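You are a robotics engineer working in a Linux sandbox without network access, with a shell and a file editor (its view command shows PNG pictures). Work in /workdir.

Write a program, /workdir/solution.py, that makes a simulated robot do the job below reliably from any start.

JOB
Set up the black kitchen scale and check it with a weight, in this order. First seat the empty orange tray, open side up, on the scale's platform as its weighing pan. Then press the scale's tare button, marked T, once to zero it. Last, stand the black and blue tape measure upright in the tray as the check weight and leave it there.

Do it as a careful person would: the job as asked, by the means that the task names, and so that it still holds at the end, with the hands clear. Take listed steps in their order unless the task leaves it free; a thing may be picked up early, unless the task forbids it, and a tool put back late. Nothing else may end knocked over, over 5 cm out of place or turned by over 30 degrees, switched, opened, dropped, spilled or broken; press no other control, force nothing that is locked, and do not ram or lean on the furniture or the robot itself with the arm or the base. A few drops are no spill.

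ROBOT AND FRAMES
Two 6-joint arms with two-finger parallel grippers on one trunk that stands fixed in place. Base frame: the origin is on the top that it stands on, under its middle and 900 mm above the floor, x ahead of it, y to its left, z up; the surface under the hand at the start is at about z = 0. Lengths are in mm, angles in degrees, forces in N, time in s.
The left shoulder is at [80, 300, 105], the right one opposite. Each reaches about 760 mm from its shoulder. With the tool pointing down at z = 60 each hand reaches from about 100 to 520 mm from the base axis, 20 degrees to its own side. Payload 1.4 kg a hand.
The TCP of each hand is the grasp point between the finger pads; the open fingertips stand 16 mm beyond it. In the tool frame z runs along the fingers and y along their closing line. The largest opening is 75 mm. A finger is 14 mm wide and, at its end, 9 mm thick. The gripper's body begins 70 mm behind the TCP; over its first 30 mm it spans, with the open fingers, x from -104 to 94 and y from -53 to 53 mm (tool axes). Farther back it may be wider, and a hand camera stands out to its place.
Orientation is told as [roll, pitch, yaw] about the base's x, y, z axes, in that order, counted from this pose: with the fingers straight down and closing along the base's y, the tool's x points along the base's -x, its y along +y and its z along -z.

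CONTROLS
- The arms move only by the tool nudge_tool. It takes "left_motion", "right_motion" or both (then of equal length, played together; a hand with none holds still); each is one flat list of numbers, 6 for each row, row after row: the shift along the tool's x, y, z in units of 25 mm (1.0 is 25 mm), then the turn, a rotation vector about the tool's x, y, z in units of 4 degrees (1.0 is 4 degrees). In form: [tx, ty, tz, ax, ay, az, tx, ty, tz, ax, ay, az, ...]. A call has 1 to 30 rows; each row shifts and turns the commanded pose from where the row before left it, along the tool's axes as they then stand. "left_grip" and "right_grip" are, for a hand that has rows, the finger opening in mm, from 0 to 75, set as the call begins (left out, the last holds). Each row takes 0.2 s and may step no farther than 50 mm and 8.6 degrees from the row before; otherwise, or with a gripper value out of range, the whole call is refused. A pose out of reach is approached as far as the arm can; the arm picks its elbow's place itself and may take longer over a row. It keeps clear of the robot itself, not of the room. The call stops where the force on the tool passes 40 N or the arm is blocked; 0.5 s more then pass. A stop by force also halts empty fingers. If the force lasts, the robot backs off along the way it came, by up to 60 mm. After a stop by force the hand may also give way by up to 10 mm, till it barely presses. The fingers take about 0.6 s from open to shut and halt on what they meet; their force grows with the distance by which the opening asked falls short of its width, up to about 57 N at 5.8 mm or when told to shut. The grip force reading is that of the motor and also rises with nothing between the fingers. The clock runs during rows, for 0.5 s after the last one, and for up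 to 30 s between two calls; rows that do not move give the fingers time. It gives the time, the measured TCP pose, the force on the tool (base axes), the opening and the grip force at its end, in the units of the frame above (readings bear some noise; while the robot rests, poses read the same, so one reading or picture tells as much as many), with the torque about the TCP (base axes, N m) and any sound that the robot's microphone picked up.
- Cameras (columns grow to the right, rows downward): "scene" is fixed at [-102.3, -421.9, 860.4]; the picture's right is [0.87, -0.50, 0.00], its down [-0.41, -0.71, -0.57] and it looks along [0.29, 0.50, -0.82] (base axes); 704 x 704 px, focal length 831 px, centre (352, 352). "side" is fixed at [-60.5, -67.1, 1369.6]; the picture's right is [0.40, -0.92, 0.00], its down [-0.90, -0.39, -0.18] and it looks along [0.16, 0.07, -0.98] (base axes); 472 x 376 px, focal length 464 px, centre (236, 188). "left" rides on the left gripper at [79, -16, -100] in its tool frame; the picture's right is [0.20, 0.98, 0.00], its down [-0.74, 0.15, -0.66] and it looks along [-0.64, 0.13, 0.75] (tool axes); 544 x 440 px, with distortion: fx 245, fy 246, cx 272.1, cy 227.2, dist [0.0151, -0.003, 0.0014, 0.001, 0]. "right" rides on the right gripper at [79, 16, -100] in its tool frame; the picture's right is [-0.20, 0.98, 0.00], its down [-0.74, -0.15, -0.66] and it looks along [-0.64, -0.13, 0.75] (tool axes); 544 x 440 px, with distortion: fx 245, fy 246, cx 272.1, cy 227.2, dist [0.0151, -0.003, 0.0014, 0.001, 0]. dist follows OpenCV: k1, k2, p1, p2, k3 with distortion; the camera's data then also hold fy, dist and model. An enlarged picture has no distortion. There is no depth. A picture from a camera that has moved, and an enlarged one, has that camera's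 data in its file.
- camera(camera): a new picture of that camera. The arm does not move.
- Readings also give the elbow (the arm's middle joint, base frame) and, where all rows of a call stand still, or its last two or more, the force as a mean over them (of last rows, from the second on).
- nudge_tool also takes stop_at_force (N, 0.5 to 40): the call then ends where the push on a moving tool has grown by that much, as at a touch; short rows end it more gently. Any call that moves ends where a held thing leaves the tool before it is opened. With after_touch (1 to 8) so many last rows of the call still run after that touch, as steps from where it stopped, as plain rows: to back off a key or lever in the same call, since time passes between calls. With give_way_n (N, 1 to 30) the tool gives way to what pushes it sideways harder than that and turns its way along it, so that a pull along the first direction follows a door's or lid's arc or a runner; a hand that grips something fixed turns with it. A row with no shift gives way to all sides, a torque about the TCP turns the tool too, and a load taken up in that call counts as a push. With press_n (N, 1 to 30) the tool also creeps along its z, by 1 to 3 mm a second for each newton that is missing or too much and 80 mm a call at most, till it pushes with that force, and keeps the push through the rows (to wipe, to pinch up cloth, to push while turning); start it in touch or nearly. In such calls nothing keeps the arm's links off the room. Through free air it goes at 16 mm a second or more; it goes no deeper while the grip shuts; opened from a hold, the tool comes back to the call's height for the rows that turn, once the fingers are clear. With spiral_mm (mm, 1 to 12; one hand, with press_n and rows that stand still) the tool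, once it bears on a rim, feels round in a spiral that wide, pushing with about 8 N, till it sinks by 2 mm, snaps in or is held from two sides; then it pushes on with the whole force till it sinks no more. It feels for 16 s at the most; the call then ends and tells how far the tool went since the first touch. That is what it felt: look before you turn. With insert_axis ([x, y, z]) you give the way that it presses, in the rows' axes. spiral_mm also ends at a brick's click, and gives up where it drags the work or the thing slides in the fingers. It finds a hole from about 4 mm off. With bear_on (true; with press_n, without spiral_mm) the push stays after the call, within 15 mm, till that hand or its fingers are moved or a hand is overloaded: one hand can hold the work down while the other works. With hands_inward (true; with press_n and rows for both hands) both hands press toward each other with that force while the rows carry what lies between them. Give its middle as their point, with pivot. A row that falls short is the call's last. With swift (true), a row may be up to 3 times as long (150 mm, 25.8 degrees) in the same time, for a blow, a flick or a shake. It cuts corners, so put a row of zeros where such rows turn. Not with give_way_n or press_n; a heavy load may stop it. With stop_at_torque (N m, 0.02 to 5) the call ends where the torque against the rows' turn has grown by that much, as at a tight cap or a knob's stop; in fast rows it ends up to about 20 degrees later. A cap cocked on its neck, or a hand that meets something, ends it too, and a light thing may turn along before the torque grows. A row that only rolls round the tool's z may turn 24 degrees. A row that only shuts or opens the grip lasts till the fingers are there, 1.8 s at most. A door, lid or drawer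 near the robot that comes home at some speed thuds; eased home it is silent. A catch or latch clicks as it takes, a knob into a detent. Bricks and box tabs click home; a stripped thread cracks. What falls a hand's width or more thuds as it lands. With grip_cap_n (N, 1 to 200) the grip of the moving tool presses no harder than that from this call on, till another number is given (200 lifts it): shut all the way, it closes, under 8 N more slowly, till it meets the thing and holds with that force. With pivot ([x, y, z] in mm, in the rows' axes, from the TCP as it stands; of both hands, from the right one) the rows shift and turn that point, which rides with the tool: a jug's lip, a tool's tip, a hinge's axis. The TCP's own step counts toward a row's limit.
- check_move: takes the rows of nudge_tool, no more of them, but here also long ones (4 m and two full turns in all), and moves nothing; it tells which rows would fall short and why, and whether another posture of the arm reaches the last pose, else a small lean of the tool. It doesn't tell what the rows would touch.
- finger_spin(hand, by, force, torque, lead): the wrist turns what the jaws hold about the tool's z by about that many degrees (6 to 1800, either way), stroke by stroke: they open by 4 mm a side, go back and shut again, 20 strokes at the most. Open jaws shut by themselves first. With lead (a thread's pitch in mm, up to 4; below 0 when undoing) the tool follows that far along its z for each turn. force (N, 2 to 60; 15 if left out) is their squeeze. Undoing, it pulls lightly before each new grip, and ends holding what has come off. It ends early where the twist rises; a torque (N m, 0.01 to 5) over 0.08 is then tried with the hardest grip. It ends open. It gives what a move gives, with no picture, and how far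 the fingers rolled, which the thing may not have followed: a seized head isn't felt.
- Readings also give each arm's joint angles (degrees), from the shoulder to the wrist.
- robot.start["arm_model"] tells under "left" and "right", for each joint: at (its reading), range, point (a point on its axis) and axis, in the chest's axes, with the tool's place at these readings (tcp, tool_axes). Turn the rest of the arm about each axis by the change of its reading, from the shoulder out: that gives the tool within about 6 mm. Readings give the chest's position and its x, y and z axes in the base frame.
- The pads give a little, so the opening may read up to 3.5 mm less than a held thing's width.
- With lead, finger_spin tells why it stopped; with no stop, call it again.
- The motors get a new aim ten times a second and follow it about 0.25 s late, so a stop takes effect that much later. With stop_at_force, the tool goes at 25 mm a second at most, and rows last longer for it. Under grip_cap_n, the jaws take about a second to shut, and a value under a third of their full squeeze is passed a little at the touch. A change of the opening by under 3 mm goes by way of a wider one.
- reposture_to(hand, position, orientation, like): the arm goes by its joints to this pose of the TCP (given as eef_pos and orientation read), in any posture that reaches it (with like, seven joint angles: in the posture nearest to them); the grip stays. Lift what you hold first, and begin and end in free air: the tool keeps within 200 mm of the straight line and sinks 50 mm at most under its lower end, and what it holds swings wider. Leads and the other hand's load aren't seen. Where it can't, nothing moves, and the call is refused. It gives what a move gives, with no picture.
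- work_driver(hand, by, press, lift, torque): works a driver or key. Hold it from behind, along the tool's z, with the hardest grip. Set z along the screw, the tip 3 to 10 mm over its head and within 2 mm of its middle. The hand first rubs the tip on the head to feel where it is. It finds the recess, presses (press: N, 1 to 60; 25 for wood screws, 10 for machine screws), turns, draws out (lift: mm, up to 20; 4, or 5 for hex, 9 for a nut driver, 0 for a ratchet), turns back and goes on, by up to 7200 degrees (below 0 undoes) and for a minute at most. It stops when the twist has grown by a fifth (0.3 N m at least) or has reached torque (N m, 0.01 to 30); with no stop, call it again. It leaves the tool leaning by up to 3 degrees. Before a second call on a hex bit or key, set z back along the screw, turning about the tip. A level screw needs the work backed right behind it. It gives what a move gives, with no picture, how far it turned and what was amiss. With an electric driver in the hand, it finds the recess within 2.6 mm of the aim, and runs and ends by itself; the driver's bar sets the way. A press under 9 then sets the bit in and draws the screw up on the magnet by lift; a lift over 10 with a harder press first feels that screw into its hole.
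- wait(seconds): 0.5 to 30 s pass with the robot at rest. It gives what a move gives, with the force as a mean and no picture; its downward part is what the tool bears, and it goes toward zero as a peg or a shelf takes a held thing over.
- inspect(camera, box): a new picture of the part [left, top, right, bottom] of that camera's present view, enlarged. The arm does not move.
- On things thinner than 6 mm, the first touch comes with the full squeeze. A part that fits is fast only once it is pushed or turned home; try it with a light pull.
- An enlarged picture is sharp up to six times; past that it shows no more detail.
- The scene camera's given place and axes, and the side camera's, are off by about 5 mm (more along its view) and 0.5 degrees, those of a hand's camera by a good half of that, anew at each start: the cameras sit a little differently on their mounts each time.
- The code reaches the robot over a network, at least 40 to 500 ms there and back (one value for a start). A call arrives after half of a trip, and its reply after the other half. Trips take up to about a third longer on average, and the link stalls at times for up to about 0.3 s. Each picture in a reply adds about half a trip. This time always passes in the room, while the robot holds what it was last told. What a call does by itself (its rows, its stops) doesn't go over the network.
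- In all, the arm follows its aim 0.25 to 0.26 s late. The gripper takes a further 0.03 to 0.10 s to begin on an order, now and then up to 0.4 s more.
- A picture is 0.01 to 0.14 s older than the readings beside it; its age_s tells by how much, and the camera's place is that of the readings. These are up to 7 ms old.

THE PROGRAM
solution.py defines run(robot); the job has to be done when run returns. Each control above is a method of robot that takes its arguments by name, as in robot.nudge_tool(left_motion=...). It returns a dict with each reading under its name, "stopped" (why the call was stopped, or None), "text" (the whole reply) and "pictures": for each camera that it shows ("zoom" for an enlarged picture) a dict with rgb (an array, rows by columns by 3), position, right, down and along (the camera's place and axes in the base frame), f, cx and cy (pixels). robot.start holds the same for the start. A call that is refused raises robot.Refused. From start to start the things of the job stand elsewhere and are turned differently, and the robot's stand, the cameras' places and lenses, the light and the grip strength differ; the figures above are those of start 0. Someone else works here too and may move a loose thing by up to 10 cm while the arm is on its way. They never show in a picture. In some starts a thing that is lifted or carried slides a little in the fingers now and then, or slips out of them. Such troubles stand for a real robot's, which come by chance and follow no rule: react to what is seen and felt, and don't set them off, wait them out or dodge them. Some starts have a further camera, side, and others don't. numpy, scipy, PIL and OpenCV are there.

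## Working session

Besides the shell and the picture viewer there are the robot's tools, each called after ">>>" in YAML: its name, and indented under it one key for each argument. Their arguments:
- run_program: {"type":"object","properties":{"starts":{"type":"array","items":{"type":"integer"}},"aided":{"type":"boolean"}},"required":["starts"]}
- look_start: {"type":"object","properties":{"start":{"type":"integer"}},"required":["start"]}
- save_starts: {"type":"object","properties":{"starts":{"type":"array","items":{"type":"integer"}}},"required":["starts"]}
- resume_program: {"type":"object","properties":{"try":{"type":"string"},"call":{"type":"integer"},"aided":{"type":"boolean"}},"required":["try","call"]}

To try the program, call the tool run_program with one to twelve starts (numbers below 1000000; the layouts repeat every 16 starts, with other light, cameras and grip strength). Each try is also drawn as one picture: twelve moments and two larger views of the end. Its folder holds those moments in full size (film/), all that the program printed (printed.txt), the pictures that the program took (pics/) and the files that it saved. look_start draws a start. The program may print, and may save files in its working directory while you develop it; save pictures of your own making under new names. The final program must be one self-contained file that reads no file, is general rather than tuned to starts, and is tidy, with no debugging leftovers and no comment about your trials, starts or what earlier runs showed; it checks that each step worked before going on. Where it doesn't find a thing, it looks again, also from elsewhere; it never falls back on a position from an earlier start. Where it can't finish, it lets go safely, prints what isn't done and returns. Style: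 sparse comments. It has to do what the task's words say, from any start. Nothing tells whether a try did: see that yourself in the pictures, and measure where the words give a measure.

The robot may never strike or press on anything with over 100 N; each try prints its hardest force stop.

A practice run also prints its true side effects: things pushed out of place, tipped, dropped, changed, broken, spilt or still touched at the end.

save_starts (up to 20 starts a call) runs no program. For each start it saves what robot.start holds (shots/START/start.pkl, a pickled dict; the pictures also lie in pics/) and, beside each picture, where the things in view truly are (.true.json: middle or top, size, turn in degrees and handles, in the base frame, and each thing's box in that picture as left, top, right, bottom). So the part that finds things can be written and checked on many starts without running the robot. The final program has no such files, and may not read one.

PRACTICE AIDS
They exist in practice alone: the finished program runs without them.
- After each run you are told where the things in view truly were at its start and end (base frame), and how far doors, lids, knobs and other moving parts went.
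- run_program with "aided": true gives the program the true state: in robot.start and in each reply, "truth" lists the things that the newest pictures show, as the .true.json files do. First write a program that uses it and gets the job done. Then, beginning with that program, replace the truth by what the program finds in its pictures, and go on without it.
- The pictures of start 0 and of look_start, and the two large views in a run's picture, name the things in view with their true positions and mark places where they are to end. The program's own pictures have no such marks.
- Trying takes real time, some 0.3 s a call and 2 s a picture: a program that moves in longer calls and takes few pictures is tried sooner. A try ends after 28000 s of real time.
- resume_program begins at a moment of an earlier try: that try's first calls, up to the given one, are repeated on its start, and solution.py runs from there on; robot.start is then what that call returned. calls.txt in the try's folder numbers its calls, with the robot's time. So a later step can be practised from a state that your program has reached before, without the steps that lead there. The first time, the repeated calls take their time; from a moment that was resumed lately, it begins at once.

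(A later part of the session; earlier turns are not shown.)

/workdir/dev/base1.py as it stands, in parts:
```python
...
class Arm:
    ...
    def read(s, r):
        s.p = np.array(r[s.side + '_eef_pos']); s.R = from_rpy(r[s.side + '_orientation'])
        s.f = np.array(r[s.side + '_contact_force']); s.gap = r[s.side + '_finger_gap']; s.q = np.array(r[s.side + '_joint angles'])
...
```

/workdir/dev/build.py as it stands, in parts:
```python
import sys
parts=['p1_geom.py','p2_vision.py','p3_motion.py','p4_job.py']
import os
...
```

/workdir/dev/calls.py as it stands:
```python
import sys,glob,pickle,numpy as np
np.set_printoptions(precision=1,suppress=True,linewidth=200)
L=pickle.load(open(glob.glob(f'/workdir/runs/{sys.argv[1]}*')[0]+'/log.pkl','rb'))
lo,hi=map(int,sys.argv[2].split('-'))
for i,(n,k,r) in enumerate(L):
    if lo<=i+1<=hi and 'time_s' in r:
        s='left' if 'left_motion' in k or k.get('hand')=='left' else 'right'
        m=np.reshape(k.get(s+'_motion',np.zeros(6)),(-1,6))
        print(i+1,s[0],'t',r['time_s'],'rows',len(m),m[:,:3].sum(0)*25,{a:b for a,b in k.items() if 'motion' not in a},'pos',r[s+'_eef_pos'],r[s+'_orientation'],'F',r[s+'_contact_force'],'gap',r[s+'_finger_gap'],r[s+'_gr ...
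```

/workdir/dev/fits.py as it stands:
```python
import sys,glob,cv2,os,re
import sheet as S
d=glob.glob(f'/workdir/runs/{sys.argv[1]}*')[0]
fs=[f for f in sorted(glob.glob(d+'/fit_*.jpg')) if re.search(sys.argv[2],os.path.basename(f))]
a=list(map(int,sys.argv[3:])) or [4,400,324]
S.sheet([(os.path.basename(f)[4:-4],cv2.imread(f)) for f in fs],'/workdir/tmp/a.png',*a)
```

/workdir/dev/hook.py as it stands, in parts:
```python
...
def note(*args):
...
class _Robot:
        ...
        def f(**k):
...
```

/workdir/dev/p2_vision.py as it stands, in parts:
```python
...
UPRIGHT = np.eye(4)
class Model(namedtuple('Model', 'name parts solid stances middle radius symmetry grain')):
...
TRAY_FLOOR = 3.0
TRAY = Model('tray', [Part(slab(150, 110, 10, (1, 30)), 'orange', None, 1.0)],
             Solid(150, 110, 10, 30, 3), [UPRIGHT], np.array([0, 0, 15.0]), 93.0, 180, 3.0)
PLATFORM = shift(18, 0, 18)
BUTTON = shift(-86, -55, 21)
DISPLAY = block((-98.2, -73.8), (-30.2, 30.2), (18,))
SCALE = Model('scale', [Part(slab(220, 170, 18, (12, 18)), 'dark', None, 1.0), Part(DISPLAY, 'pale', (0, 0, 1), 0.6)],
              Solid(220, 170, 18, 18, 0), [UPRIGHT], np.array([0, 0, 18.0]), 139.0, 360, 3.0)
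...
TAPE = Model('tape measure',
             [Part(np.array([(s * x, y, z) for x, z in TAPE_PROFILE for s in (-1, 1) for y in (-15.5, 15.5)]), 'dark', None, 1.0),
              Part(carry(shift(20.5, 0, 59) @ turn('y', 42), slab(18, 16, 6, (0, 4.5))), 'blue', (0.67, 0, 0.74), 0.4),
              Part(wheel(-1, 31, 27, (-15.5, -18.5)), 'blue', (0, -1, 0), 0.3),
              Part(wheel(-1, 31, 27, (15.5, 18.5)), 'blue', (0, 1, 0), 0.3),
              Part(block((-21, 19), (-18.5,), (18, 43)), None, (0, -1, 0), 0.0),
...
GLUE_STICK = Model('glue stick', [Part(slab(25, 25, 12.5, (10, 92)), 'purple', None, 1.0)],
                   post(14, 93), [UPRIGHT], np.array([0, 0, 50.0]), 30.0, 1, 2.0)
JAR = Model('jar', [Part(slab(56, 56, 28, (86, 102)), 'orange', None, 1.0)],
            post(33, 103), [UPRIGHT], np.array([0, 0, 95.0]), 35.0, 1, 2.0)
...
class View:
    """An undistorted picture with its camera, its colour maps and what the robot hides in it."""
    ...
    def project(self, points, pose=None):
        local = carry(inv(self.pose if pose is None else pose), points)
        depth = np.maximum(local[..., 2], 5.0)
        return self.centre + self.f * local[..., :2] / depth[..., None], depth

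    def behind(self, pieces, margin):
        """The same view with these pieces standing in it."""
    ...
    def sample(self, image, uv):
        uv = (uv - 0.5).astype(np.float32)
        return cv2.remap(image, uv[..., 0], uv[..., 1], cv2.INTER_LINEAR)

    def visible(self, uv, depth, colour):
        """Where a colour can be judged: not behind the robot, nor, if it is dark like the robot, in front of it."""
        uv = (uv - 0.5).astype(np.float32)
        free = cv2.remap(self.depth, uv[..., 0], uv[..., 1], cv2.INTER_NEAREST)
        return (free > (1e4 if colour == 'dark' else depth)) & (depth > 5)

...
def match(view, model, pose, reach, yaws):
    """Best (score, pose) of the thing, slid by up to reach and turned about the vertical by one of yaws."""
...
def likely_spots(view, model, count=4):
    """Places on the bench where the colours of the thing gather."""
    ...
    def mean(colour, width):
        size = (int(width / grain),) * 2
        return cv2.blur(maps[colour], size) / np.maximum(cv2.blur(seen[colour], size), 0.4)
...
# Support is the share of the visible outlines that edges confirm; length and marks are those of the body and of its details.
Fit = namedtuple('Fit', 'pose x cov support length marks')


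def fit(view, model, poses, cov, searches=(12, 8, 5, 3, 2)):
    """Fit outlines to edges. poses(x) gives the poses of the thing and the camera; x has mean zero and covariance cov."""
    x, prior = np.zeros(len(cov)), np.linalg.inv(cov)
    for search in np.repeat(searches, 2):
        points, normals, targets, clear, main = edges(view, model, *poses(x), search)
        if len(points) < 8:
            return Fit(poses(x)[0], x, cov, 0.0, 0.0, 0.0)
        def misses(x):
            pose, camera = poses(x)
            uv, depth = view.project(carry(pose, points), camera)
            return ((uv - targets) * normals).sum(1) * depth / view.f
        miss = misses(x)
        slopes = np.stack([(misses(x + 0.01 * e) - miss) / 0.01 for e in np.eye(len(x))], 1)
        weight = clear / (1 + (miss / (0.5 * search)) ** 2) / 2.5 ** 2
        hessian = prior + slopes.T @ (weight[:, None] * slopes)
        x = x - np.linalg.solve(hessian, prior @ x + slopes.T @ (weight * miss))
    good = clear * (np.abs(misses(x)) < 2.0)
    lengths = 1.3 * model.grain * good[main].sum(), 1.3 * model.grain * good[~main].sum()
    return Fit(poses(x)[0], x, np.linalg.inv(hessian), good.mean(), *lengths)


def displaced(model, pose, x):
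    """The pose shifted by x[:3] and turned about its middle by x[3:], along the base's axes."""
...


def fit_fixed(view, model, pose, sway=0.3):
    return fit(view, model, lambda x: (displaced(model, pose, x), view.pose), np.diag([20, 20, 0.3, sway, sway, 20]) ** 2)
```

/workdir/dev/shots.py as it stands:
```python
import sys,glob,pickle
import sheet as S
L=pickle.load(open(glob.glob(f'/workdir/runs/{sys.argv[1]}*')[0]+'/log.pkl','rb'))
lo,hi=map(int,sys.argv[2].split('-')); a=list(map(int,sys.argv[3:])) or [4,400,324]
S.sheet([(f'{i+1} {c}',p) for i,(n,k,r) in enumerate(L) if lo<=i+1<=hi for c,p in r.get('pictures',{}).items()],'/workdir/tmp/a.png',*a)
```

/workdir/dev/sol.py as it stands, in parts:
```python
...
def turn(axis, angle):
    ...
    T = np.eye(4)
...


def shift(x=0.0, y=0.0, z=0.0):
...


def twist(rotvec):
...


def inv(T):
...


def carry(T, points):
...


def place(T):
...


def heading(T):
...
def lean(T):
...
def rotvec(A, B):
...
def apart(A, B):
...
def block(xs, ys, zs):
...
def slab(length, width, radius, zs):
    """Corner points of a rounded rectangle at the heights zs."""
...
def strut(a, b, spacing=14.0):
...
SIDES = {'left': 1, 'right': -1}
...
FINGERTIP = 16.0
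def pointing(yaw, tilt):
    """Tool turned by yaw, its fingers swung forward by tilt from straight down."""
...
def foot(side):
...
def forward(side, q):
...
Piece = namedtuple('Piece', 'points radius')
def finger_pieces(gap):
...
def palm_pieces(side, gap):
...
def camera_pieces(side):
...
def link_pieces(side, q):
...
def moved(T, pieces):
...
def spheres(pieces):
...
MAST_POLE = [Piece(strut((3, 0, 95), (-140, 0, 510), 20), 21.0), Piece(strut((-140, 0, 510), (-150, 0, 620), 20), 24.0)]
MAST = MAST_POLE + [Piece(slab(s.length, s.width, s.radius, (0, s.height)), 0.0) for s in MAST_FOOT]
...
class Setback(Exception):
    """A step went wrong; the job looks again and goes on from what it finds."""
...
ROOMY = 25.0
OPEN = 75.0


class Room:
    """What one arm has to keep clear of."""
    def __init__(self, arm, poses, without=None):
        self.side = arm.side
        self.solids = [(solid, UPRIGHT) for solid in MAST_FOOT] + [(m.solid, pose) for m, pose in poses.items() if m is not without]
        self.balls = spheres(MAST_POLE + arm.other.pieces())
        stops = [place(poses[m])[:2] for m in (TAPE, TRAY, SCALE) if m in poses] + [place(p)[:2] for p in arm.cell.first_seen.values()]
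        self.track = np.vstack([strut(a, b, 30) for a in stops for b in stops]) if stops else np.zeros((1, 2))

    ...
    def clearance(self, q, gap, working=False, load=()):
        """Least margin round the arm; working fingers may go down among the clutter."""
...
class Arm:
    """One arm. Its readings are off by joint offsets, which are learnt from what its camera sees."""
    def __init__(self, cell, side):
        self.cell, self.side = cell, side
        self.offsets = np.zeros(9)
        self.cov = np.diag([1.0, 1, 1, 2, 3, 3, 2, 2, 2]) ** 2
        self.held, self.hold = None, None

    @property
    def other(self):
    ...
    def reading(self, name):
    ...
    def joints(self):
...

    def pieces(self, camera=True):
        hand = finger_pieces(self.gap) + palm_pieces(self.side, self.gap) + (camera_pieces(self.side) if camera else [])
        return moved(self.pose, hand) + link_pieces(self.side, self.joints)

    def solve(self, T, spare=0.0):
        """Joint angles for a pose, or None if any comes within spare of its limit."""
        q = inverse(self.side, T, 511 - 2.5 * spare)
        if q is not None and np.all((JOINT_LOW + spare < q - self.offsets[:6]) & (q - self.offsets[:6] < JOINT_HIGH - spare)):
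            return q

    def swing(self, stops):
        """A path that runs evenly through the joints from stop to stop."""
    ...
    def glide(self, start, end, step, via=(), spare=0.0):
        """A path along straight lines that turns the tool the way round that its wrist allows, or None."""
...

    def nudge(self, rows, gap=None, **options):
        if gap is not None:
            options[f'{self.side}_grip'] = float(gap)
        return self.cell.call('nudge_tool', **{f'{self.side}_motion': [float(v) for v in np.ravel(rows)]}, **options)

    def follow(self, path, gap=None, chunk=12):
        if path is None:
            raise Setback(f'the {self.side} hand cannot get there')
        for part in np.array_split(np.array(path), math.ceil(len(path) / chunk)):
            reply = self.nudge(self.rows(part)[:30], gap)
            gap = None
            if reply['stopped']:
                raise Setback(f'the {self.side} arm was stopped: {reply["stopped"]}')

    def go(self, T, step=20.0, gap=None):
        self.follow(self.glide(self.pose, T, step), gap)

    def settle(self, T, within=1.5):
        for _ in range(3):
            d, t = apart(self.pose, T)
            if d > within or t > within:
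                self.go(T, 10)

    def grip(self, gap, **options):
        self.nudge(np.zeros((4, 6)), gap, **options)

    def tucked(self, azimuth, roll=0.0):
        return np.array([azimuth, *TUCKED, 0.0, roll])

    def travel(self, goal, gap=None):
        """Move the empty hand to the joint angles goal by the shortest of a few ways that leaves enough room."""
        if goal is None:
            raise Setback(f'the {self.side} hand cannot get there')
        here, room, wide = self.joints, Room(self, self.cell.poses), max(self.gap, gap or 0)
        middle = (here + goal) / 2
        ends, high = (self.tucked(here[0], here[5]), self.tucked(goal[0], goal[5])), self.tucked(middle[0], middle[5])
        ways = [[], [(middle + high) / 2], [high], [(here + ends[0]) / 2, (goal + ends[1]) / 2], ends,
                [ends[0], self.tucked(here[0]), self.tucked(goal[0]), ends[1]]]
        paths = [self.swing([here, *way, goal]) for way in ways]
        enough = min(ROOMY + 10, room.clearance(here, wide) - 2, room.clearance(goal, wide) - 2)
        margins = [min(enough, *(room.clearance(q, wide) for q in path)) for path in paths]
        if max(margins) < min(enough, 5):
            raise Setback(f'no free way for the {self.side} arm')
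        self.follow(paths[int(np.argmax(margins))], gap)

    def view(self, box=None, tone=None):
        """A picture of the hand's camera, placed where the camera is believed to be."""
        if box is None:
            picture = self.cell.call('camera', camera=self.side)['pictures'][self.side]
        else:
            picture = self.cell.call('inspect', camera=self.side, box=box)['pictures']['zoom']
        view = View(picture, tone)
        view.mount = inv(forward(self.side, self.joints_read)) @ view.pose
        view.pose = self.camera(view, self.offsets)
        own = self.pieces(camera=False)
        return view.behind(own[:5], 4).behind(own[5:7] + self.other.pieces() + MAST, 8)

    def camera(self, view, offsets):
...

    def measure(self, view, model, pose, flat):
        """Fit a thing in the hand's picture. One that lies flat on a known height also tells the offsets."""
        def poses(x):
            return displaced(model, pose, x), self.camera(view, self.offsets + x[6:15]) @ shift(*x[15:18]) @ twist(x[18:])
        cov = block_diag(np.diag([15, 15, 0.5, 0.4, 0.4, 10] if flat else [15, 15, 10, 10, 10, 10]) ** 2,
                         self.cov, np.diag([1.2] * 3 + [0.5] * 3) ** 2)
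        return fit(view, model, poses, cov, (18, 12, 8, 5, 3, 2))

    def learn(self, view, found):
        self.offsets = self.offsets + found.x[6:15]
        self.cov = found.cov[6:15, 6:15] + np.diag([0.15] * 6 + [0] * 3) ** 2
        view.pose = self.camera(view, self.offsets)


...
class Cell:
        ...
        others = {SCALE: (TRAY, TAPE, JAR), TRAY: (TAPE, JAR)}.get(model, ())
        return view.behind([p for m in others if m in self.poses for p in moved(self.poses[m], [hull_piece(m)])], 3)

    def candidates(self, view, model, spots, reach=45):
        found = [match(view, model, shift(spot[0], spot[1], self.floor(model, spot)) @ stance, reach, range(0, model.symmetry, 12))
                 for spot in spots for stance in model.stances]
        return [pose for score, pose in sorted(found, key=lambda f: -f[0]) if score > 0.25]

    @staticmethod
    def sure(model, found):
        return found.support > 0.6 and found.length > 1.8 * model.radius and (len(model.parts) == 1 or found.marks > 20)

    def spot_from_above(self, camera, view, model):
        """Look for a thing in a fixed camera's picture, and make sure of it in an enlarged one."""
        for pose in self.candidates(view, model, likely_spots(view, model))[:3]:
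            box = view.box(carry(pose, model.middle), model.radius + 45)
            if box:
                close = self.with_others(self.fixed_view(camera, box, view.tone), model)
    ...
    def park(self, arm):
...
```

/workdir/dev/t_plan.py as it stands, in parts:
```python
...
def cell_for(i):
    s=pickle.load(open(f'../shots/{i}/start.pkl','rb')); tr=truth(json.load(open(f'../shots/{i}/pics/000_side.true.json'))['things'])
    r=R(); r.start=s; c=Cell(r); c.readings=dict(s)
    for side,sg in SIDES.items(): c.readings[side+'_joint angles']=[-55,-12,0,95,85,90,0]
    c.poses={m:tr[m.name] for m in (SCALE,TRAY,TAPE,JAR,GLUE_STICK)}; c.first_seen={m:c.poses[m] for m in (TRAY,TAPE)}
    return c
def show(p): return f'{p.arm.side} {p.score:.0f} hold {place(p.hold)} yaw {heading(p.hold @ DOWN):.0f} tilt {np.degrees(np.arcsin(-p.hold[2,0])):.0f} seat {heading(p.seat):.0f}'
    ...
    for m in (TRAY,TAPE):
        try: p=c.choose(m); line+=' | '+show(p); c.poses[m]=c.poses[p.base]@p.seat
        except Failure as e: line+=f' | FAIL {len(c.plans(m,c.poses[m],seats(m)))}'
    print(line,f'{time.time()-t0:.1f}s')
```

View /workdir/tmp/a.png

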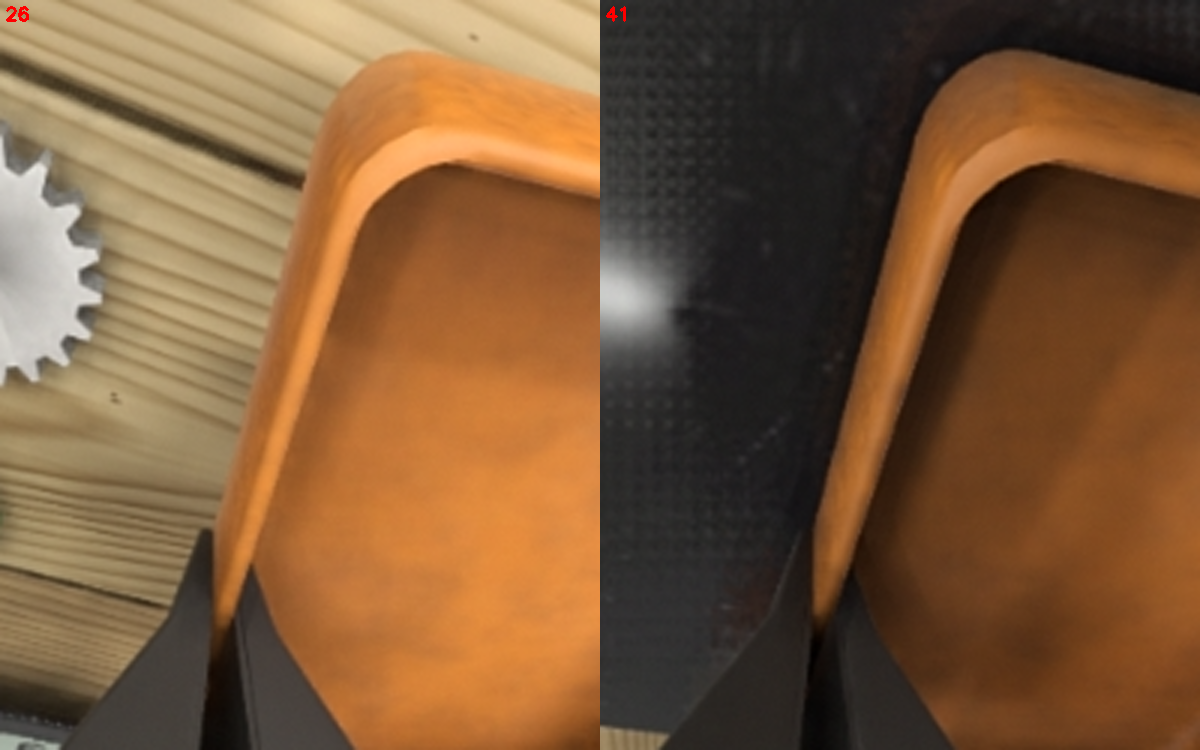

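```bash
cd /workdir/dev && python3 - <<'E'
s=open('p2_vision.py').read()
s=s.replace("slab(150, 110, 10, (1, 30))","slab(149.6, 108.4, 11, (1.5, 29.7))").replace("slab(220, 170, 18, (12, 18))","slab(220, 170, 20, (12, 18))")
s=s.replace("def fit(view, model, poses, cov, searches=(12, 8, 5, 3, 2)):","def fit(view, model, poses, cov, start=(), searches=(14, 9, 5, 3, 2)):")
s=s.replace("x, prior = np.zeros(len(cov)), np.linalg.inv(cov)","x, prior = np.r_[start, np.zeros(len(cov) - len(start))], np.linalg.inv(cov)")
s=s.replace("Fit = namedtuple('Fit', 'pose x cov support length marks')","Fit = namedtuple('Fit', 'pose camera x cov support length marks surprise')")
s=s.replace("return Fit(poses(x)[0], x, cov, 0.0, 0.0, 0.0)","return Fit(*poses(x), x, cov, 0.0, 0.0, 0.0, 0.0)")
s=s.replace("return Fit(poses(x)[0], x, np.linalg.inv(hessian), good.mean(), *lengths)","return Fit(*poses(x), x, np.linalg.inv(hessian), good.mean(), *lengths, x @ prior @ x)")
s=s[:s.index("def fit_fixed")]+'''def displacement(model, a, b):
    return np.r_[carry(b, model.middle) - carry(a, model.middle), a[:3, :3] @ rotvec(a, b)]


def fit_fixed(view, model, pose, spread=(20, 20, 0.3, 0.3, 0.3, 20)):
    return fit(view, model, lambda x: (displaced(model, pose, x), view.pose), np.diag(spread) ** 2)


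def strength(found):
    return found.support * (found.length + found.marks)


def convincing(model, found, known=False):
    """Whether a fit shows the thing; where it wasn't expected, its details must show too."""
    return (found.support > 0.6 and found.length + found.marks > (1.6 if known else 2.4) * model.radius
            and (known or len(model.parts) == 1 or found.marks > 20))


def read_display(view, scale):
    """The number of digits that the scale shows, or None if they can't be made out."""
    along, up = np.meshgrid(np.arange(27.5, -27.5, -0.2), np.arange(10.8, -10.8, -0.2))
    uv, depth = view.project(carry(scale, DISPLAY.mean(0) + np.stack([up, along, 0 * up], -1)))
    if not view.visible(uv, depth, 'pale').all():
        return None
    green = cv2.GaussianBlur(view.sample(view.rgb[..., 1].astype(np.float32), uv), (0, 0), 1.0)
    ink = 1 - green / np.maximum(cv2.morphologyEx(green, cv2.MORPH_CLOSE, np.ones((23, 23))), 1)
    _, _, boxes, _ = cv2.connectedComponentsWithStats((ink > max(0.45 * np.percentile(ink, 97), 0.12)).astype(np.uint8))
    signs = [(left, left + width) for left, _, width, height, _ in boxes[1:] * 0.2 if height > 6 and width > 2]
    if len(signs) < 2 or abs(np.min(signs) + np.max(signs) - 55) > 8:
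        return None
    return max(1, round((np.ptp(signs) - UNIT_WIDTH) / DIGIT_WIDTH))
'''
s=s.replace("SCALE = Model(","UNIT_WIDTH, DIGIT_WIDTH = 14.0, 10.0\nSCALE = Model(")
open('p2_vision.py','w').write(s)

s=open('p3_motion.py').read()
s=s.replace("self.balls = spheres(MAST_POLE + arm.other.pieces())","self.balls = spheres(MAST_POLE + arm.other.pieces(arm.other.parking))")
s=s.replace("[place(p)[:2] for p in arm.cell.first_seen.values()]","[place(p)[:2] for p in arm.cell.vacated.values()]")
s=s.replace("        self.held, self.hold = None, None\n","        self.held, self.hold = None, None\n        self.parking = self.tucked(55.0 * SIDES[side])\n")
old=s[s.index("    def pieces(self"):s.index("    def solve(")]
s=s.replace(old,'''    def pieces(self, q):
        hand = finger_pieces(self.gap) + palm_pieces(self.side, self.gap) + camera_pieces(self.side)
        return moved(forward(self.side, q), hand) + link_pieces(self.side, q)

''')
old=s[s.index("    def nudge(self"):s.index("    def tucked(")]
s=s.replace(old,'''    def nudge(self, rows, gap=None, **options):
        if gap is not None:
            options[f'{self.side}_grip'] = float(gap)
        stopped = self.cell.call('nudge_tool', **{f'{self.side}_motion': [float(v) for v in np.ravel(rows)]}, **options)['stopped']
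        if self.held and self.gap < LEAST_GAP[self.held]:
            raise Setback(f'the {self.held.name} slipped out of the fingers')
        return stopped

    def follow(self, path, gap=None, chunk=12, **options):
        if path is None:
            raise Setback(f'the {self.side} hand cannot get there')
        for part in np.array_split(np.array(path), math.ceil(len(path) / chunk)):
            stopped = self.nudge(self.rows(part)[:30], gap, **options)
            gap = None
            if stopped:
                raise Setback(f'the {self.side} arm was stopped: {stopped}')
        if apart(self.pose, forward(self.side, path[-1]))[0] > 30:
            raise Setback(f'the {self.side} hand fell short')

    def go(self, T, step=20.0, gap=None, **options):
        self.follow(self.glide(self.pose, T, step), gap, **options)

    def settle(self, T, within=2.0):
        for _ in range(2):
            if max(apart(self.pose, T)) > within:
                self.go(T, 10)

    def upward(self, height):
        """The row that moves the tool straight up."""
        return np.r_[self.pose[2, :3] * height / 25, 0, 0, 0]

    def sink(self, depth, force):
        """Go straight down until something bears the tool; tells whether it did."""
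        rows = math.ceil(depth / 3)
        return bool(self.nudge([self.upward(-depth / rows)] * min(rows, 30), stop_at_force=force))

    def grip(self, gap):
        self.nudge(np.zeros((4, 6)), gap)

''')
s=s.replace("    def tucked(self, azimuth, roll=0.0):","    @staticmethod\n    def tucked(azimuth, roll=0.0):")
s=s.replace("OPEN = 75.0\n","OPEN = 75.0\nLEAST_GAP = {TRAY: 1.0, TAPE: 20.0}\n")
s=s.replace("        here, room, wide = self.joints,","        self.other.park()\n        here, room, wide = self.joints,")
s=s.replace("    def view(self, box=None","""    def park(self):
        if np.abs(self.joints - self.parking).max() > 12:
            self.travel(self.parking)

    def view(self, box=None""")
s=s.replace("""        own = self.pieces(camera=False)
        return view.behind(own[:5], 4).behind(own[5:7] + self.other.pieces() + MAST, 8)
""","""        own = self.pieces(self.joints)
        return view.behind(own[:4], 4).behind(own[7:9] + self.other.pieces(self.other.joints) + MAST, 8)
""")
old=s[s.index("    def measure("):s.index("    def learn(")]
s=s.replace(old,'''    def measure(self, view, model, pose, spread, start):
        """Fit a thing that is expected at pose, together with the arm's offsets and their scatter."""
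        def poses(x):
            return displaced(model, pose, x), self.camera(view, self.offsets + x[6:15]) @ shift(*x[15:18]) @ twist(x[18:])
        cov = block_diag(np.diag(spread) ** 2, self.cov, np.diag([1.2] * 3 + [0.5] * 3) ** 2)
        return fit(view, model, poses, cov, displacement(model, pose, start))

''')
s=s.replace("        self.other.park()\n        here,","        if goal is not self.parking:\n            self.other.park()\n        here,")
open('p3_motion.py','w').write(s)
E
cat > p4_job.py <<'E'

# ---------------------------------------------------------------- finding the things

class Failure(Exception):
    """The job cannot be finished."""


NEIGHBOURS = (JAR, GLUE_STICK)
ROUGH, CLOSE, UNKNOWN, ASKEW = (9, 9, 0.5, 0.4, 0.4, 1.2), (4, 4, 0.5, 0.4, 0.4, 2), (25, 25, 0.5, 0.4, 0.4, 15), (25, 25, 10, 10, 10, 15)


def body(model):
    return [Piece(np.vstack([part.points for part in model.parts]), 0.0)]


def outline(model):
    s = model.solid
    corners = block((-s.length / 2, s.length / 2), (-s.width / 2, s.width / 2), (0,))[[0, 1, 3, 2, 0]]
    ring = np.vstack([strut(a, b, 18) for a, b in zip(corners, corners[1:])])
    return [Piece(np.vstack([ring, ring + (0, 0, s.height)]), 0.0)]


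class Cell:
    """The robot with its cameras, and what it knows of the bench."""

    def __init__(self, robot):
        self.robot, self.readings = robot, robot.start
        self.arms = [Arm(self, side) for side in SIDES]
        self.cameras = [name for name in ('scene', 'side') if name in robot.start['pictures']]
        self.poses, self.spreads, self.vacated = {}, {}, {}

    def call(self, control, **arguments):
        try:
            reply = getattr(self.robot, control)(**arguments)
        except self.robot.Refused as refusal:
            raise Setback(f'{control} was refused: {refusal}') from None
        if 'time_s' in reply:
            self.readings = reply
        return reply

    def fixed_view(self, camera, box=None, tone=None):
        if box is None:
            picture = self.call('camera', camera=camera)['pictures'][camera]
        else:
            picture = self.call('inspect', camera=camera, box=box)['pictures']['zoom']
        return View(picture, tone).behind(MAST + [p for arm in self.arms for p in arm.pieces(arm.joints)], 4)

    def among_others(self, view, model):
        others = {SCALE: (TRAY, TAPE, JAR), TRAY: (TAPE, JAR), TAPE: (JAR,)}.get(model, ())
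        poses = {**self.poses, **{arm.held: arm.pose @ inv(arm.hold) for arm in self.arms if arm.held}}
        return view.behind([p for m in others if m in poses for p in moved(poses[m], body(m))], 3)

    def resting(self, model, spot, stance):
        """The thing in that stance on whatever lies under the spot."""
        height = 0.0
        for base, top in {TRAY: [(SCALE, SCALE.solid.height)], TAPE: [(SCALE, SCALE.solid.height), (TRAY, TRAY_FLOOR)]}.get(model, ()):
            if base in self.poses:
                x, y, _ = carry(inv(self.poses[base]), (spot[0], spot[1], 0))
                if abs(x) < base.solid.length / 2 and abs(y) < base.solid.width / 2:
                    height += top
        return shift(spot[0], spot[1], height) @ stance

    def levelled(self, model, pose):
        stance = max(model.stances, key=lambda s: s[2, :3] @ pose[2, :3])
        flat = pose @ inv(stance)
        return self.resting(model, place(flat), turn('z', heading(flat)) @ stance)

    def candidates(self, view, model, spots, reach):
        found = [match(view, model, self.resting(model, spot, stance), reach, range(0, model.symmetry, 12))
                 for spot in spots for stance in model.stances]
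        return [self.levelled(model, pose) for score, pose in sorted(found, key=lambda f: -f[0])[:3] if score > 0.25]

    def spot(self, camera, view, model):
        """Look for a thing in a fixed camera's picture, and make sure of it in an enlarged one."""
        for pose in self.candidates(self.among_others(view, model), model, likely_spots(view, model), 45):
            box = view.box(carry(pose, model.middle), model.radius + 45)
            if box:
                close = self.among_others(self.fixed_view(camera, box, view.tone), model)
                score, pose = match(close, model, pose, 15, range(0, model.symmetry, 6))
                found = fit_fixed(close, model, pose)
                note('fixed', camera, model, score, found, close)
                if score > 0.55 and convincing(model, found):
                    self.poses[model], self.spreads[model] = found.pose, ROUGH
                    return True
        return False

    def survey(self, models):
        """Find things with the fixed cameras; gives those that they don't show."""
        missing = list(models)
        for camera in self.cameras:
            if missing:
                view = self.fixed_view(camera)
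                missing = [model for model in missing if not self.spot(camera, view, model)]
        return missing

    def accept(self, arm, view, model, found, flat):
        if flat and model not in NEIGHBOURS:
            arm.learn(view, found)
        self.poses[model], self.spreads[model] = found.pose, CLOSE

    def track(self, arm, view, model):
        """Measure a thing in a hand's picture near where it was last seen."""
        close, known = self.among_others(view, model), self.levelled(model, self.poses[model])
        start = match(close, model, known, 60, range(-12, 13, 4) if model.symmetry > 1 else [0])[1]
        found = max((arm.measure(close, model, known, self.spreads[model], s) for s in (known, start)), key=strength)
        if found.surprise > 25:
            found = arm.measure(close, model, self.levelled(model, found.pose), UNKNOWN, found.pose)
        note('hand', arm.side, model, found.surprise, found, close)
        if convincing(model, found, apart(found.pose, known)[0] < 25) and found.surprise < 25:
            self.accept(arm, view, model, found, True)
            return True
        return False

    def search(self, arm, view, model, spots, reach):
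        """Look for a thing in a hand's picture in any stance, also resting askew on something."""
        close = self.among_others(view, model)
        starts = self.candidates(close, model, spots, reach)
        for spread in (UNKNOWN, ASKEW):
            fits = [arm.measure(close, model, start, spread, start) for start in starts]
            for found in sorted(fits, key=lambda f: -strength(f)):
                note('search', arm.side, model, found.surprise, found, close)
                if convincing(model, found) and found.surprise < 25:
                    self.accept(arm, view, model, found, spread is UNKNOWN)
                    return True
        return False

    def look(self, arm, *models):
        view = arm.view()
        for model in models:
            if not self.track(arm, view, model) and not self.search(arm, view, model, [place(self.poses[model])], 120):
                del self.poses[model]
                raise Setback(f'the {model.name} is not where it was')
        for neighbour in NEIGHBOURS:
            if neighbour not in self.poses:
                self.search(arm, view, neighbour, likely_spots(view, neighbour, 2), 45)
            elif math.dist(place(self.poses[neighbour]), place(arm.pose)) < 260:
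                self.track(arm, view, neighbour)
        return view

    def find(self, *models):
        """Locate whatever is not known: from the fixed cameras, then with the arms out of the way, then from the hands."""
        missing = self.survey(m for m in models if m not in self.poses)
        free = [arm for arm in self.arms if not arm.held]
        if missing and any([arm.park() for arm in free]):
            missing = self.survey(missing)
        for arm, azimuth in itertools.product(free, (0, -50, -90, 50, 110)):
            if set(missing) - set(NEIGHBOURS):
                arm.travel(arm.tucked(azimuth * SIDES[arm.side]))
                view = arm.view()
                missing = [m for m in missing if not self.search(arm, view, m, likely_spots(view, m), 45)]
        for model in set(missing) - set(NEIGHBOURS):
            raise Setback(f'the {model.name} was not found')


# ---------------------------------------------------------------- planning

# hold is the tool's pose in the thing's frame; seat is the thing's pose in that of base, or on the bench if that is None.
Plan = namedtuple('Plan', 'score arm hold gap base seat')
CARRY_HEIGHT = 60.0


def holds(model):
    """Ways to grip a thing, as (tool pose in its frame, opening, cost)."""
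    if model is TRAY:
        spots = [(turn('z', yaw) @ shift(0, out, 30), 32.0, cost) for yaw, out, cost in ((0, 53, 0), (180, 53, 0), (90, 73.5, 15), (270, 73.5, 15))]
    else:
        spots = [(shift(z=42), 68.0, 0), (shift(z=52), 54.0, 8)]
    return [(spot @ pointing(yaw, tilt), gap, cost + 0.1 * abs(tilt))
            for spot, gap, cost in spots for yaw in (0, 180) for tilt in range(-10, 40, 5)]


def seats(model):
    """Where a thing is to end, as (base, pose in its frame, cost)."""
    if model is TRAY:
        return [(SCALE, PLATFORM @ turn('z', yaw), 0 if yaw % 180 else 4) for yaw in range(0, 360, 90)]
    return [(TRAY, shift(z=TRAY_FLOOR) @ turn('z', yaw), 0) for yaw in range(0, 360, 15)]


def lifted(model, pose):
    return shift(z=max(CARRY_HEIGHT - carry(pose, body(model)[0].points)[:, 2].min(), 15)) @ pose


def ease(arm, room, T, gap, backs=(90, 70, 50)):
    """Clearance at a working pose and on the way back from it along the fingers, and the pose at the end of that way."""
    q = arm.solve(T, 4)
    for back in backs if q is not None else ():
        hover = T @ shift(z=-back)
        up = arm.solve(hover, 4)
        if up is not None:
            return min(ROOMY, room.clearance(q, gap, True), room.clearance(up, gap, True)) - 0.1 * (backs[0] - back), hover
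    return -math.inf, None


def carry_path(arm, model, hold, start, end):
    """The lowest way with enough room from one pose of a held thing to another."""
    room, load = Room(arm, arm.cell.poses, model), moved(inv(hold), outline(model))
    a, b = place(start @ hold), place(end @ hold)
    across = np.cross(b - a, (0, 0, 1)) / max(math.dist(a[:2], b[:2]), 1)
    best = 0.0, None
    for up, aside in itertools.product((0, 25, 55), (0, 40, -40, 80, -80)):
        bend = aside * across + (0, 0, up)
        path = arm.glide(start @ hold, end @ hold, 22, (a + 0.25 * (b - a) + bend, a + 0.75 * (b - a) + bend), 1)
        if path:
            margin = min(ROOMY, *(room.clearance(q, 30, load=load) for q in path[:-1] or path)) - 0.08 * up - 0.03 * abs(aside)
            best = max(best, (margin, path), key=lambda b: b[0])
    return best[1]


def plans(cell, model, pose, goals):
    found = []
    for arm in cell.arms:
        room = Room(arm, cell.poses, model)
        for hold, gap, cost in holds(model):
            pick = ease(arm, room, pose @ hold, gap)[0]
            for base, seat, price in goals if pick > 0 else ():
                put = ease(arm, room, cell.poses.get(base, UPRIGHT) @ seat @ hold, gap, (60, 50))[0]
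                if put > 0:
                    found.append(Plan(min(pick, put) + 0.3 * (pick + put) - cost - price, arm, hold, gap, base, seat))
    return sorted(found, key=lambda plan: -plan.score)


def choose(cell, model):
    pose = cell.poses[model]
    for plan in plans(cell, model, pose, seats(model))[:12]:
        if carry_path(plan.arm, model, plan.hold, lifted(model, pose), lifted(model, cell.poses[plan.base] @ plan.seat)):
            note('plan', plan.arm.side, model, plan.score, plan, None)
            return plan
    raise Setback(f'no way found to move the {model.name}')


def viewpoint(arm, model):
    poses = arm.cell.poses
    room, middle = Room(arm, poses), shift(*carry(poses[model], model.middle))
    best = 0.0, None
    for yaw, tilt in itertools.product(range(-180, 180, 15), range(0, 40, 5)):
        q = arm.solve(middle @ pointing(yaw, tilt) @ shift(0.25 * model.radius, 0, -130), 4)
        if q is not None:
            askew = abs((yaw - heading(poses[model]) + 180) % 360 - 180) if model is SCALE else abs(q[5])
            best = max(best, (min(room.clearance(q, OPEN), 40) + 10 - 0.2 * tilt - 0.1 * askew, q), key=lambda b: b[0])
    return best[1]


# ---------------------------------------------------------------- the job

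def pick(cell, model):
    """Grip and lift a thing, planning anew whenever it turns out to lie elsewhere."""
    for _ in range(5):
        plan, planned = choose(cell, model), cell.poses[model]
        arm, back = plan.arm, shift(z=place(plan.hold)[2] - model.solid.height - 26)
        def in_place():
            cell.look(arm, model)
            d, t = apart(planned, cell.poses[model])
            return d < 25 and t < 8
        arm.travel(arm.solve(ease(arm, Room(arm, cell.poses, model), planned @ plan.hold, plan.gap)[1]), plan.gap)
        if not in_place():
            continue
        arm.go(cell.poses[model] @ plan.hold @ back)
        if in_place():
            break
        arm.go(arm.pose @ shift(z=-40))
    else:
        raise Setback(f'the {model.name} does not stay in place')
    grasp = cell.poses[model] @ plan.hold
    arm.settle(grasp @ back)
    arm.go(grasp, 6, stop_at_force=14)
    arm.grip(0)
    note('gripped', arm.gap, place(inv(cell.poses[model]) @ arm.pose))
    if arm.gap < LEAST_GAP[model]:
        raise Setback(f'the fingers missed the {model.name}')
    cell.vacated[model] = pose = cell.poses.pop(model)
    arm.held, arm.hold = model, inv(pose) @ arm.pose
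    arm.go(lifted(model, pose) @ arm.hold, 12)
    return plan


def check_hold(arm):
    """Measure how the thing sits in the fingers."""
    view, model = arm.view(), arm.held
    starts = [arm.pose @ turn('y', angle) @ inv(arm.hold) for angle in (0, -15, 15)]
    found = max((fit_fixed(view, model, start, (8, 8, 8, 8, 8, 8)) for start in starts), key=strength)
    hold = inv(found.pose) @ arm.pose
    note('held', arm.side, model, f'{place(hold) - place(arm.hold)} {rotvec(arm.hold, hold)}', found, view)
    if model is TRAY and convincing(model, found, True):
        arm.hold = hold
    return view


def put(cell, plan):
    arm, model = plan.arm, plan.arm.held
    check_hold(arm)
    goal = cell.poses[plan.base] @ plan.seat
    arm.follow(carry_path(arm, model, arm.hold, arm.pose @ inv(arm.hold), lifted(model, goal)), chunk=7)
    if not cell.track(arm, check_hold(arm), plan.base):
        del cell.poses[plan.base]
        raise Setback(f'the {plan.base.name} is not where it was')
    goal = cell.poses[plan.base] @ plan.seat
    arm.settle(shift(z=15) @ goal @ arm.hold)
    height = place(arm.pose @ inv(arm.hold))[2] - place(goal)[2]
    touched = arm.sink(height + 4, 4)
    note('set down', touched, place(arm.pose @ inv(arm.hold)) - place(goal), arm.reading('contact_force'))
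    cell.poses[model], cell.spreads[model], arm.held = arm.pose @ inv(arm.hold), CLOSE, None
    arm.grip(plan.gap)
    arm.go(arm.pose @ shift(z=-50), 12)


def recover(cell):
    for arm in cell.arms:
        if arm.held and arm.gap < LEAST_GAP[arm.held]:
            arm.held = None
        if not arm.held and place(arm.pose)[2] < 110:
            arm.nudge([arm.upward(10)] * 5, max(arm.gap, 32))
    for model in (SCALE, TRAY, TAPE):
        cell.poses.pop(model, None)


def inspect_scale(cell, arm, *models):
    arm.travel(viewpoint(arm, SCALE), OPEN)
    return cell.look(arm, SCALE, *models)


def offset_on(cell, model, base):
    pose = inv(cell.poses[base]) @ cell.poses[model]
    return pose if base is TRAY else inv(PLATFORM) @ pose


def tray_seated(cell):
    pose = offset_on(cell, TRAY, SCALE)
    return math.hypot(*place(pose)) < 9 and lean(pose) < 4 and abs((heading(pose) + 45) % 90 - 45) < 8


def tape_standing(cell):
    pose = offset_on(cell, TAPE, TRAY)
    x, y, _ = np.abs(carry(pose, outline(TAPE)[0].points)).max(0)
    return lean(pose) < 10 and x < TRAY.solid.length / 2 - 5 and y < TRAY.solid.width / 2 - 5


def scale_arm(cell):
    return min(cell.arms, key=lambda arm: math.dist(foot(arm.side), place(cell.poses[SCALE])))


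def seat_tray(cell):
    cell.find(JAR, GLUE_STICK, SCALE, TRAY, TAPE)
    inspect_scale(cell, scale_arm(cell))
    put(cell, pick(cell, TRAY))
    inspect_scale(cell, scale_arm(cell), TRAY)
    note('tray', place(offset_on(cell, TRAY, SCALE)), heading(offset_on(cell, TRAY, SCALE)))
    if not tray_seated(cell):
        raise Setback('the tray is not seated on the platform')


def digits_shown(cell, arm):
    view = inspect_scale(cell, arm, TRAY)
    digits = read_display(arm.view(view.box(carry(cell.poses[SCALE], DISPLAY.mean(0)), 50), view.tone), cell.poses[SCALE])
    note('digits', digits)
    return digits


def tare(cell):
    cell.find(SCALE, TRAY, TAPE)
    arm = scale_arm(cell)
    if digits_shown(cell, arm) == 1:
        return
    room, best = Room(arm, cell.poses, SCALE), (0.0, None)
    for yaw, tilt in itertools.product(range(-180, 180, 15), range(0, 30, 5)):
        press = BUTTON @ pointing(yaw, tilt) @ shift(-min(tilt, 5), 0, -FINGERTIP)
        score = ease(arm, room, cell.poses[SCALE] @ press, 0, (70, 50))[0] - 0.3 * tilt - 0.06 * abs(yaw)
        best = max(best, (score, press), key=lambda b: b[0])
    press = best[1]
    arm.travel(arm.solve(cell.poses[SCALE] @ press @ shift(z=-50)), 0)
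    cell.look(arm, SCALE)
    arm.go(shift(z=12) @ cell.poses[SCALE] @ press)
    cell.look(arm, SCALE)
    arm.settle(shift(z=12) @ cell.poses[SCALE] @ press)
    note('above', place(inv(cell.poses[SCALE] @ press) @ arm.pose))
    stopped = arm.nudge([arm.upward(-2.5)] * 10 + [arm.upward(10)] * 3, stop_at_force=8, after_touch=3)
    note('pressed', stopped, place(arm.pose))
    arm.go(cell.poses[SCALE] @ press @ shift(z=-50))
    if digits_shown(cell, arm) != 1:
        raise Setback('the scale does not show zero')


def stand_tape(cell):
    cell.find(SCALE, TRAY, TAPE)
    put(cell, pick(cell, TAPE))
    inspect_scale(cell, scale_arm(cell), TRAY, TAPE)
    note('tape', place(offset_on(cell, TAPE, TRAY)), lean(offset_on(cell, TAPE, TRAY)))
    if not tape_standing(cell):
        raise Setback('the tape measure does not stand in the tray')


def run(robot):
    cell = Cell(robot)
    for arm in cell.arms:
        arm.follow(arm.swing([arm.joints, arm.tucked(arm.joints[0]), arm.parking]), chunk=25)
    for step in (seat_tray, tare, stand_tape):
        for attempt in range(3):
            try:
                step(cell)
                break
            except Setback as setback:
                note('SETBACK', str(setback))
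                print(step.__name__, setback)
                if any(arm.held and arm.gap > LEAST_GAP[arm.held] for arm in cell.arms):
                    return
                recover(cell)
        else:
            return
    for arm in cell.arms:
        arm.park()
E
python3 - <<'E'
s=open('/workdir/dev/p3_motion.py').read()
s=s.replace("""        if np.abs(self.joints - self.parking).max() > 12:
            self.travel(self.parking)
""","""        \"\"\"Get out of the way; tells whether that took a move.\"\"\"
        away = np.abs(self.joints - self.parking).max() > 12
        if away:
            self.travel(self.parking)
        return away
""")
open('/workdir/dev/p3_motion.py','w').write(s)
s=open('/workdir/dev/t_plan.py').read()
s=s.replace("c.first_seen={m:c.poses[m] for m in (TRAY,TAPE)}","c.vacated={}").replace("p=c.choose(m); line+=' | '+show(p);","p=choose(c,m); line+=' | '+show(p); c.vacated[m]=c.poses[m];").replace("except Failure as e: line+=f' | FAIL {len(c.plans(m,c.poses[m],seats(m)))}'","except Setback as e: line+=f' | FAIL {len(plans(c,m,c.poses[m],seats(m)))}'")
open('/workdir/dev/t_plan.py','w').write(s)
E
python3 build.py hook.py; python3 - <<'E'
import sys; sys.path.insert(0,'/workdir/dev')
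import sol,pickle
from vis import *
sol.note=lambda *a:None
L=pickle.load(open('/workdir/runs/006_start0/log.pkl','rb'))
import t_plan
c=t_plan.cell_for(0); c.spreads={m:ROUGH for m in c.poses}; arm=c.arms[0]
for i,(n,k,r) in enumerate(L):
    if 'time_s' in r: c.readings=r
    if 'left' in r.get('pictures',{}) and i+1 in(16,30,34,41,45,47):
        c.call=lambda *a,**k:r
        if i+1>=30: c.poses[TRAY]=shift(502 if i<44 else 516,69,{30:61,34:33}.get(i+1,18))@turn('z',-90)
        v=arm.view(); ok=c.track(arm,v,SCALE)
        sol.UNIT_WIDTH,sol.DIGIT_WIDTH=0,.1
        print(i+1,ok,place(c.poses[SCALE]),heading(c.poses[SCALE]),read_display(v,c.poses[SCALE]))
E
```

```text
16 True [482.6  74.   -0. ] 0.3593856908427456 294
30 True [482.   74.7   0. ] 0.08193320572786279 264
34 True [481.6  74.4   0. ] 0.26880237359149906 296
41 True [481.   73.9  -0. ] 0.17865050273873462 502
45 True [481.1  73.8  -0. ] 0.23636578605495376 414
47 False [481.1  73.8  -0. ] 0.23636578605495376 None
```

```bash
cd /workdir/dev && sed -i 's/UNIT_WIDTH, DIGIT_WIDTH = 14.0, 10.0/UNIT_WIDTH, DIGIT_WIDTH = 17.5, 12.0/' p2_vision.py && python3 build.py hook.py
```

```text
(no output)
```

>>> run_program:
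  starts: [0,1]
  aided: true

```text
start 0: the program ran to its end; ended at 137 s after 78 calls; force stops 0; side effects: none; picture: runs/007_start0/film.png
truly, at the start (base frame, mm): printed tray middle [219.0, 134.0, 15.0], turned 7.0 degrees; kitchen scale pan top [498.0, 70.0, 18.0], turned -90.0 degrees; kitchen scale tare button middle [394.0, 15.0, 19.0], slid to -0.0 (shut 0.0, open 2.0); tape measure middle [60.0, -126.0, 33.0], turned 47.0 degrees; dryer heat dial middle [432.0, 300.0, 57.0], turned to 0.0 degrees (shut 0.0, open 180.0); failed print middle [370.0, 303.0, 9.0], turned -90.0 degrees; printed knob middle [350.0, -175.0, 13.0], turned 132.0 degrees; printed block middle [450.0, -250.0, 18.0], turned -90.0 degrees; printed cup middle [450.0, -150.0, 38.0], turned -90.0 degrees; scorched coaster middle [350.0, 215.0, 3.0], turned -82.0 degrees; dryer start button middle [435.0, 430.0, 53.0], slid to -0.0 (shut 0.0, open 2.0); printed cube middle [270.0, -185.0, 10.0], turned 95.0 degrees; glass cleaner bottle middle [480.0, -370.0, 112.0], turned 110.0 degrees; sponge middle [510.0, 198.0, 16.0]; glue stick cap middle [230.0, 230.0, 79.0], turned -90.0 degrees; spool dryer middle [559.0, 360.0, 46.0], turned -90.0 degrees
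truly, at the end (base frame, mm): printed tray middle [500.0, 71.0, 33.0], turned -91.0 degrees; kitchen scale pan top [498.0, 70.0, 18.0], turned -90.0 degrees; kitchen scale tare button middle [394.0, 15.0, 19.0], slid to -0.0 (shut 0.0, open 2.0); tape measure middle [60.0, -126.0, 33.0], turned 47.0 degrees; lid middle [460.0, -50.0, 94.0], turned -90.0 degrees; bead jar middle [460.0, -50.0, 49.0], turned -90.0 degrees; kitchen scale middle [480.0, 70.0, 9.0], turned -90.0 degrees; printed gear middle [295.0, 10.0, 4.0], turned -53.0 degrees; printed bracket middle [325.0, -65.0, 20.0], turned 21.0 degrees; printed cup middle [450.0, -150.0, 38.0], turned -90.0 degrees; printed gear middle [220.0, 25.0, 4.0], turned -90.0 degrees; printed knob middle [350.0, -175.0, 13.0], turned 132.0 degrees; printed bracket middle [220.0, -45.0, 20.0], turned -16.0 degrees; scorched coaster middle [350.0, 215.0, 3.0], turned -82.0 degrees; sponge middle [510.0, 198.0, 16.0]; sanding block middle [240.0, -120.0, 15.0], turned -10.0 degrees
truly, parts that move: kitchen scale tare button slides from 0 (shut) to 2 (open) mm: -0 at the start, -0 to -0 on the way, -0 at the end; dryer heat dial turns from 0 (shut) to 180 (open) degrees: 0 at the start, 0 to 0 on the way, 0 at the end; dryer start button slides from 0 (shut) to 2 (open) mm: -0 at the start, -0 to -0 on the way, -0 at the end; glass cleaner bottle trigger turns from 0 (shut) to 20 (open) degrees: -0 at the start, -0 to -0 on the way, -0 at the end; clip lever turns from 0 (shut) to 35 (open) degrees: -0 at the start, -0 to -0 on the way, -0 at the end; engraver power switch turns from -12 (shut) to 12 (open) degrees: -12 at the start, -12 to -12 on the way, -12 at the end; clip lever turns from 0 (shut) to 35 (open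) degrees: -0 at the start, -0 to -0 on the way, -0 at the end; clip lever turns from 0 (shut) to 35 (open) degrees: -0 at the start, -0 to -0 on the way, -0 at the end
tare the scale is not where it was
tare the scale is not where it was
tare the scale is not where it was

start 1: the program ran to its end; ended at 39 s after 23 calls; force stops 0; side effects: parts tray is still touched; picture: runs/007_start1/film.png
truly, at the start (base frame, mm): printed tray middle [240.0, 59.0, 15.0], turned 0.0 degrees; kitchen scale pan top [498.0, 20.0, 18.0], turned -90.0 degrees; kitchen scale tare button middle [394.0, -35.0, 19.0], slid to -0.0 (shut 0.0, open 2.0); tape measure middle [82.0, -82.0, 33.0], turned -35.0 degrees; dryer heat dial middle [432.0, 250.0, 57.0], turned to 0.0 degrees (shut 0.0, open 180.0); dryer start button middle [435.0, 380.0, 53.0], slid to -0.0 (shut 0.0, open 2.0); printed block middle [450.0, -300.0, 18.0], turned -90.0 degrees; failed print middle [370.0, 253.0, 9.0], turned -90.0 degrees; printed knob middle [350.0, -225.0, 13.0], turned 132.0 degrees; printed cup middle [450.0, -200.0, 38.0], turned -90.0 degrees; glass cleaner bottle middle [480.0, -420.0, 112.0], turned 110.0 degrees; spool dryer middle [559.0, 310.0, 46.0], turned -90.0 degrees; cleaning cloth middle [298.0, -372.0, 1.0]; glass cleaner bottle trigger middle [490.0, -449.0, 180.0], turned to -0.0 degrees (shut 0.0, open 20.0); printed cube middle [270.0, -235.0, 10.0], turned 95.0 degrees; pair of laser goggles middle [299.0, 364.0, 25.0], turned -86.0 degrees
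truly, at the end (base frame, mm): printed tray middle [239.0, 58.0, 69.0], turned 0.0 degrees; kitchen scale pan top [498.0, 20.0, 18.0], turned -90.0 degrees; kitchen scale tare button middle [394.0, -35.0, 19.0], slid to -0.0 (shut 0.0, open 2.0); tape measure middle [82.0, -82.0, 33.0], turned -35.0 degrees; printed gear middle [220.0, -25.0, 4.0], turned -90.0 degrees; printed gear middle [295.0, -40.0, 4.0], turned -53.0 degrees; printed bracket middle [220.0, -95.0, 20.0], turned -16.0 degrees; printed bracket middle [325.0, -115.0, 20.0], turned 21.0 degrees; glue stick cap middle [230.0, 180.0, 79.0], turned -90.0 degrees; glue stick middle [230.0, 180.0, 39.0], turned -90.0 degrees; sanding block middle [240.0, -170.0, 15.0], turned -10.0 degrees; scorched coaster middle [350.0, 165.0, 3.0], turned -82.0 degrees; lid middle [460.0, -100.0, 94.0], turned -90.0 degrees; clip lever middle [201.0, 237.0, 10.0], turned to -0.0 degrees (shut 0.0, open 35.0); bead jar middle [460.0, -100.0, 49.0], turned -90.0 degrees; binder clip middle [201.0, 234.0, 5.0], turned 10.0 degrees
truly, parts that move: kitchen scale tare button slides from 0 (shut) to 2 (open) mm: -0 at the start, -0 to -0 on the way, -0 at the end; dryer heat dial turns from 0 (shut) to 180 (open) degrees: 0 at the start, 0 to 0 on the way, 0 at the end; dryer start button slides from 0 (shut) to 2 (open) mm: -0 at the start, -0 to -0 on the way, -0 at the end; glass cleaner bottle trigger turns from 0 (shut) to 20 (open) degrees: -0 at the start, -0 to -0 on the way, -0 at the end; engraver power switch turns from -12 (shut) to 12 (open) degrees: -12 at the start, -12 to -12 on the way, -12 at the end; clip lever turns from 0 (shut) to 35 (open) degrees: -0 at the start, -0 to -0 on the way, -0 at the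 end; clip lever turns from 0 (shut) to 35 (open) degrees: -0 at the start, -0 to -0 on the way, -0 at the end; dryer lid turns from 0 (shut) to 100 (open) degrees: -0 at the start, -0 to -0 on the way, -0 at the end
seat_tray the left hand cannot get there
```

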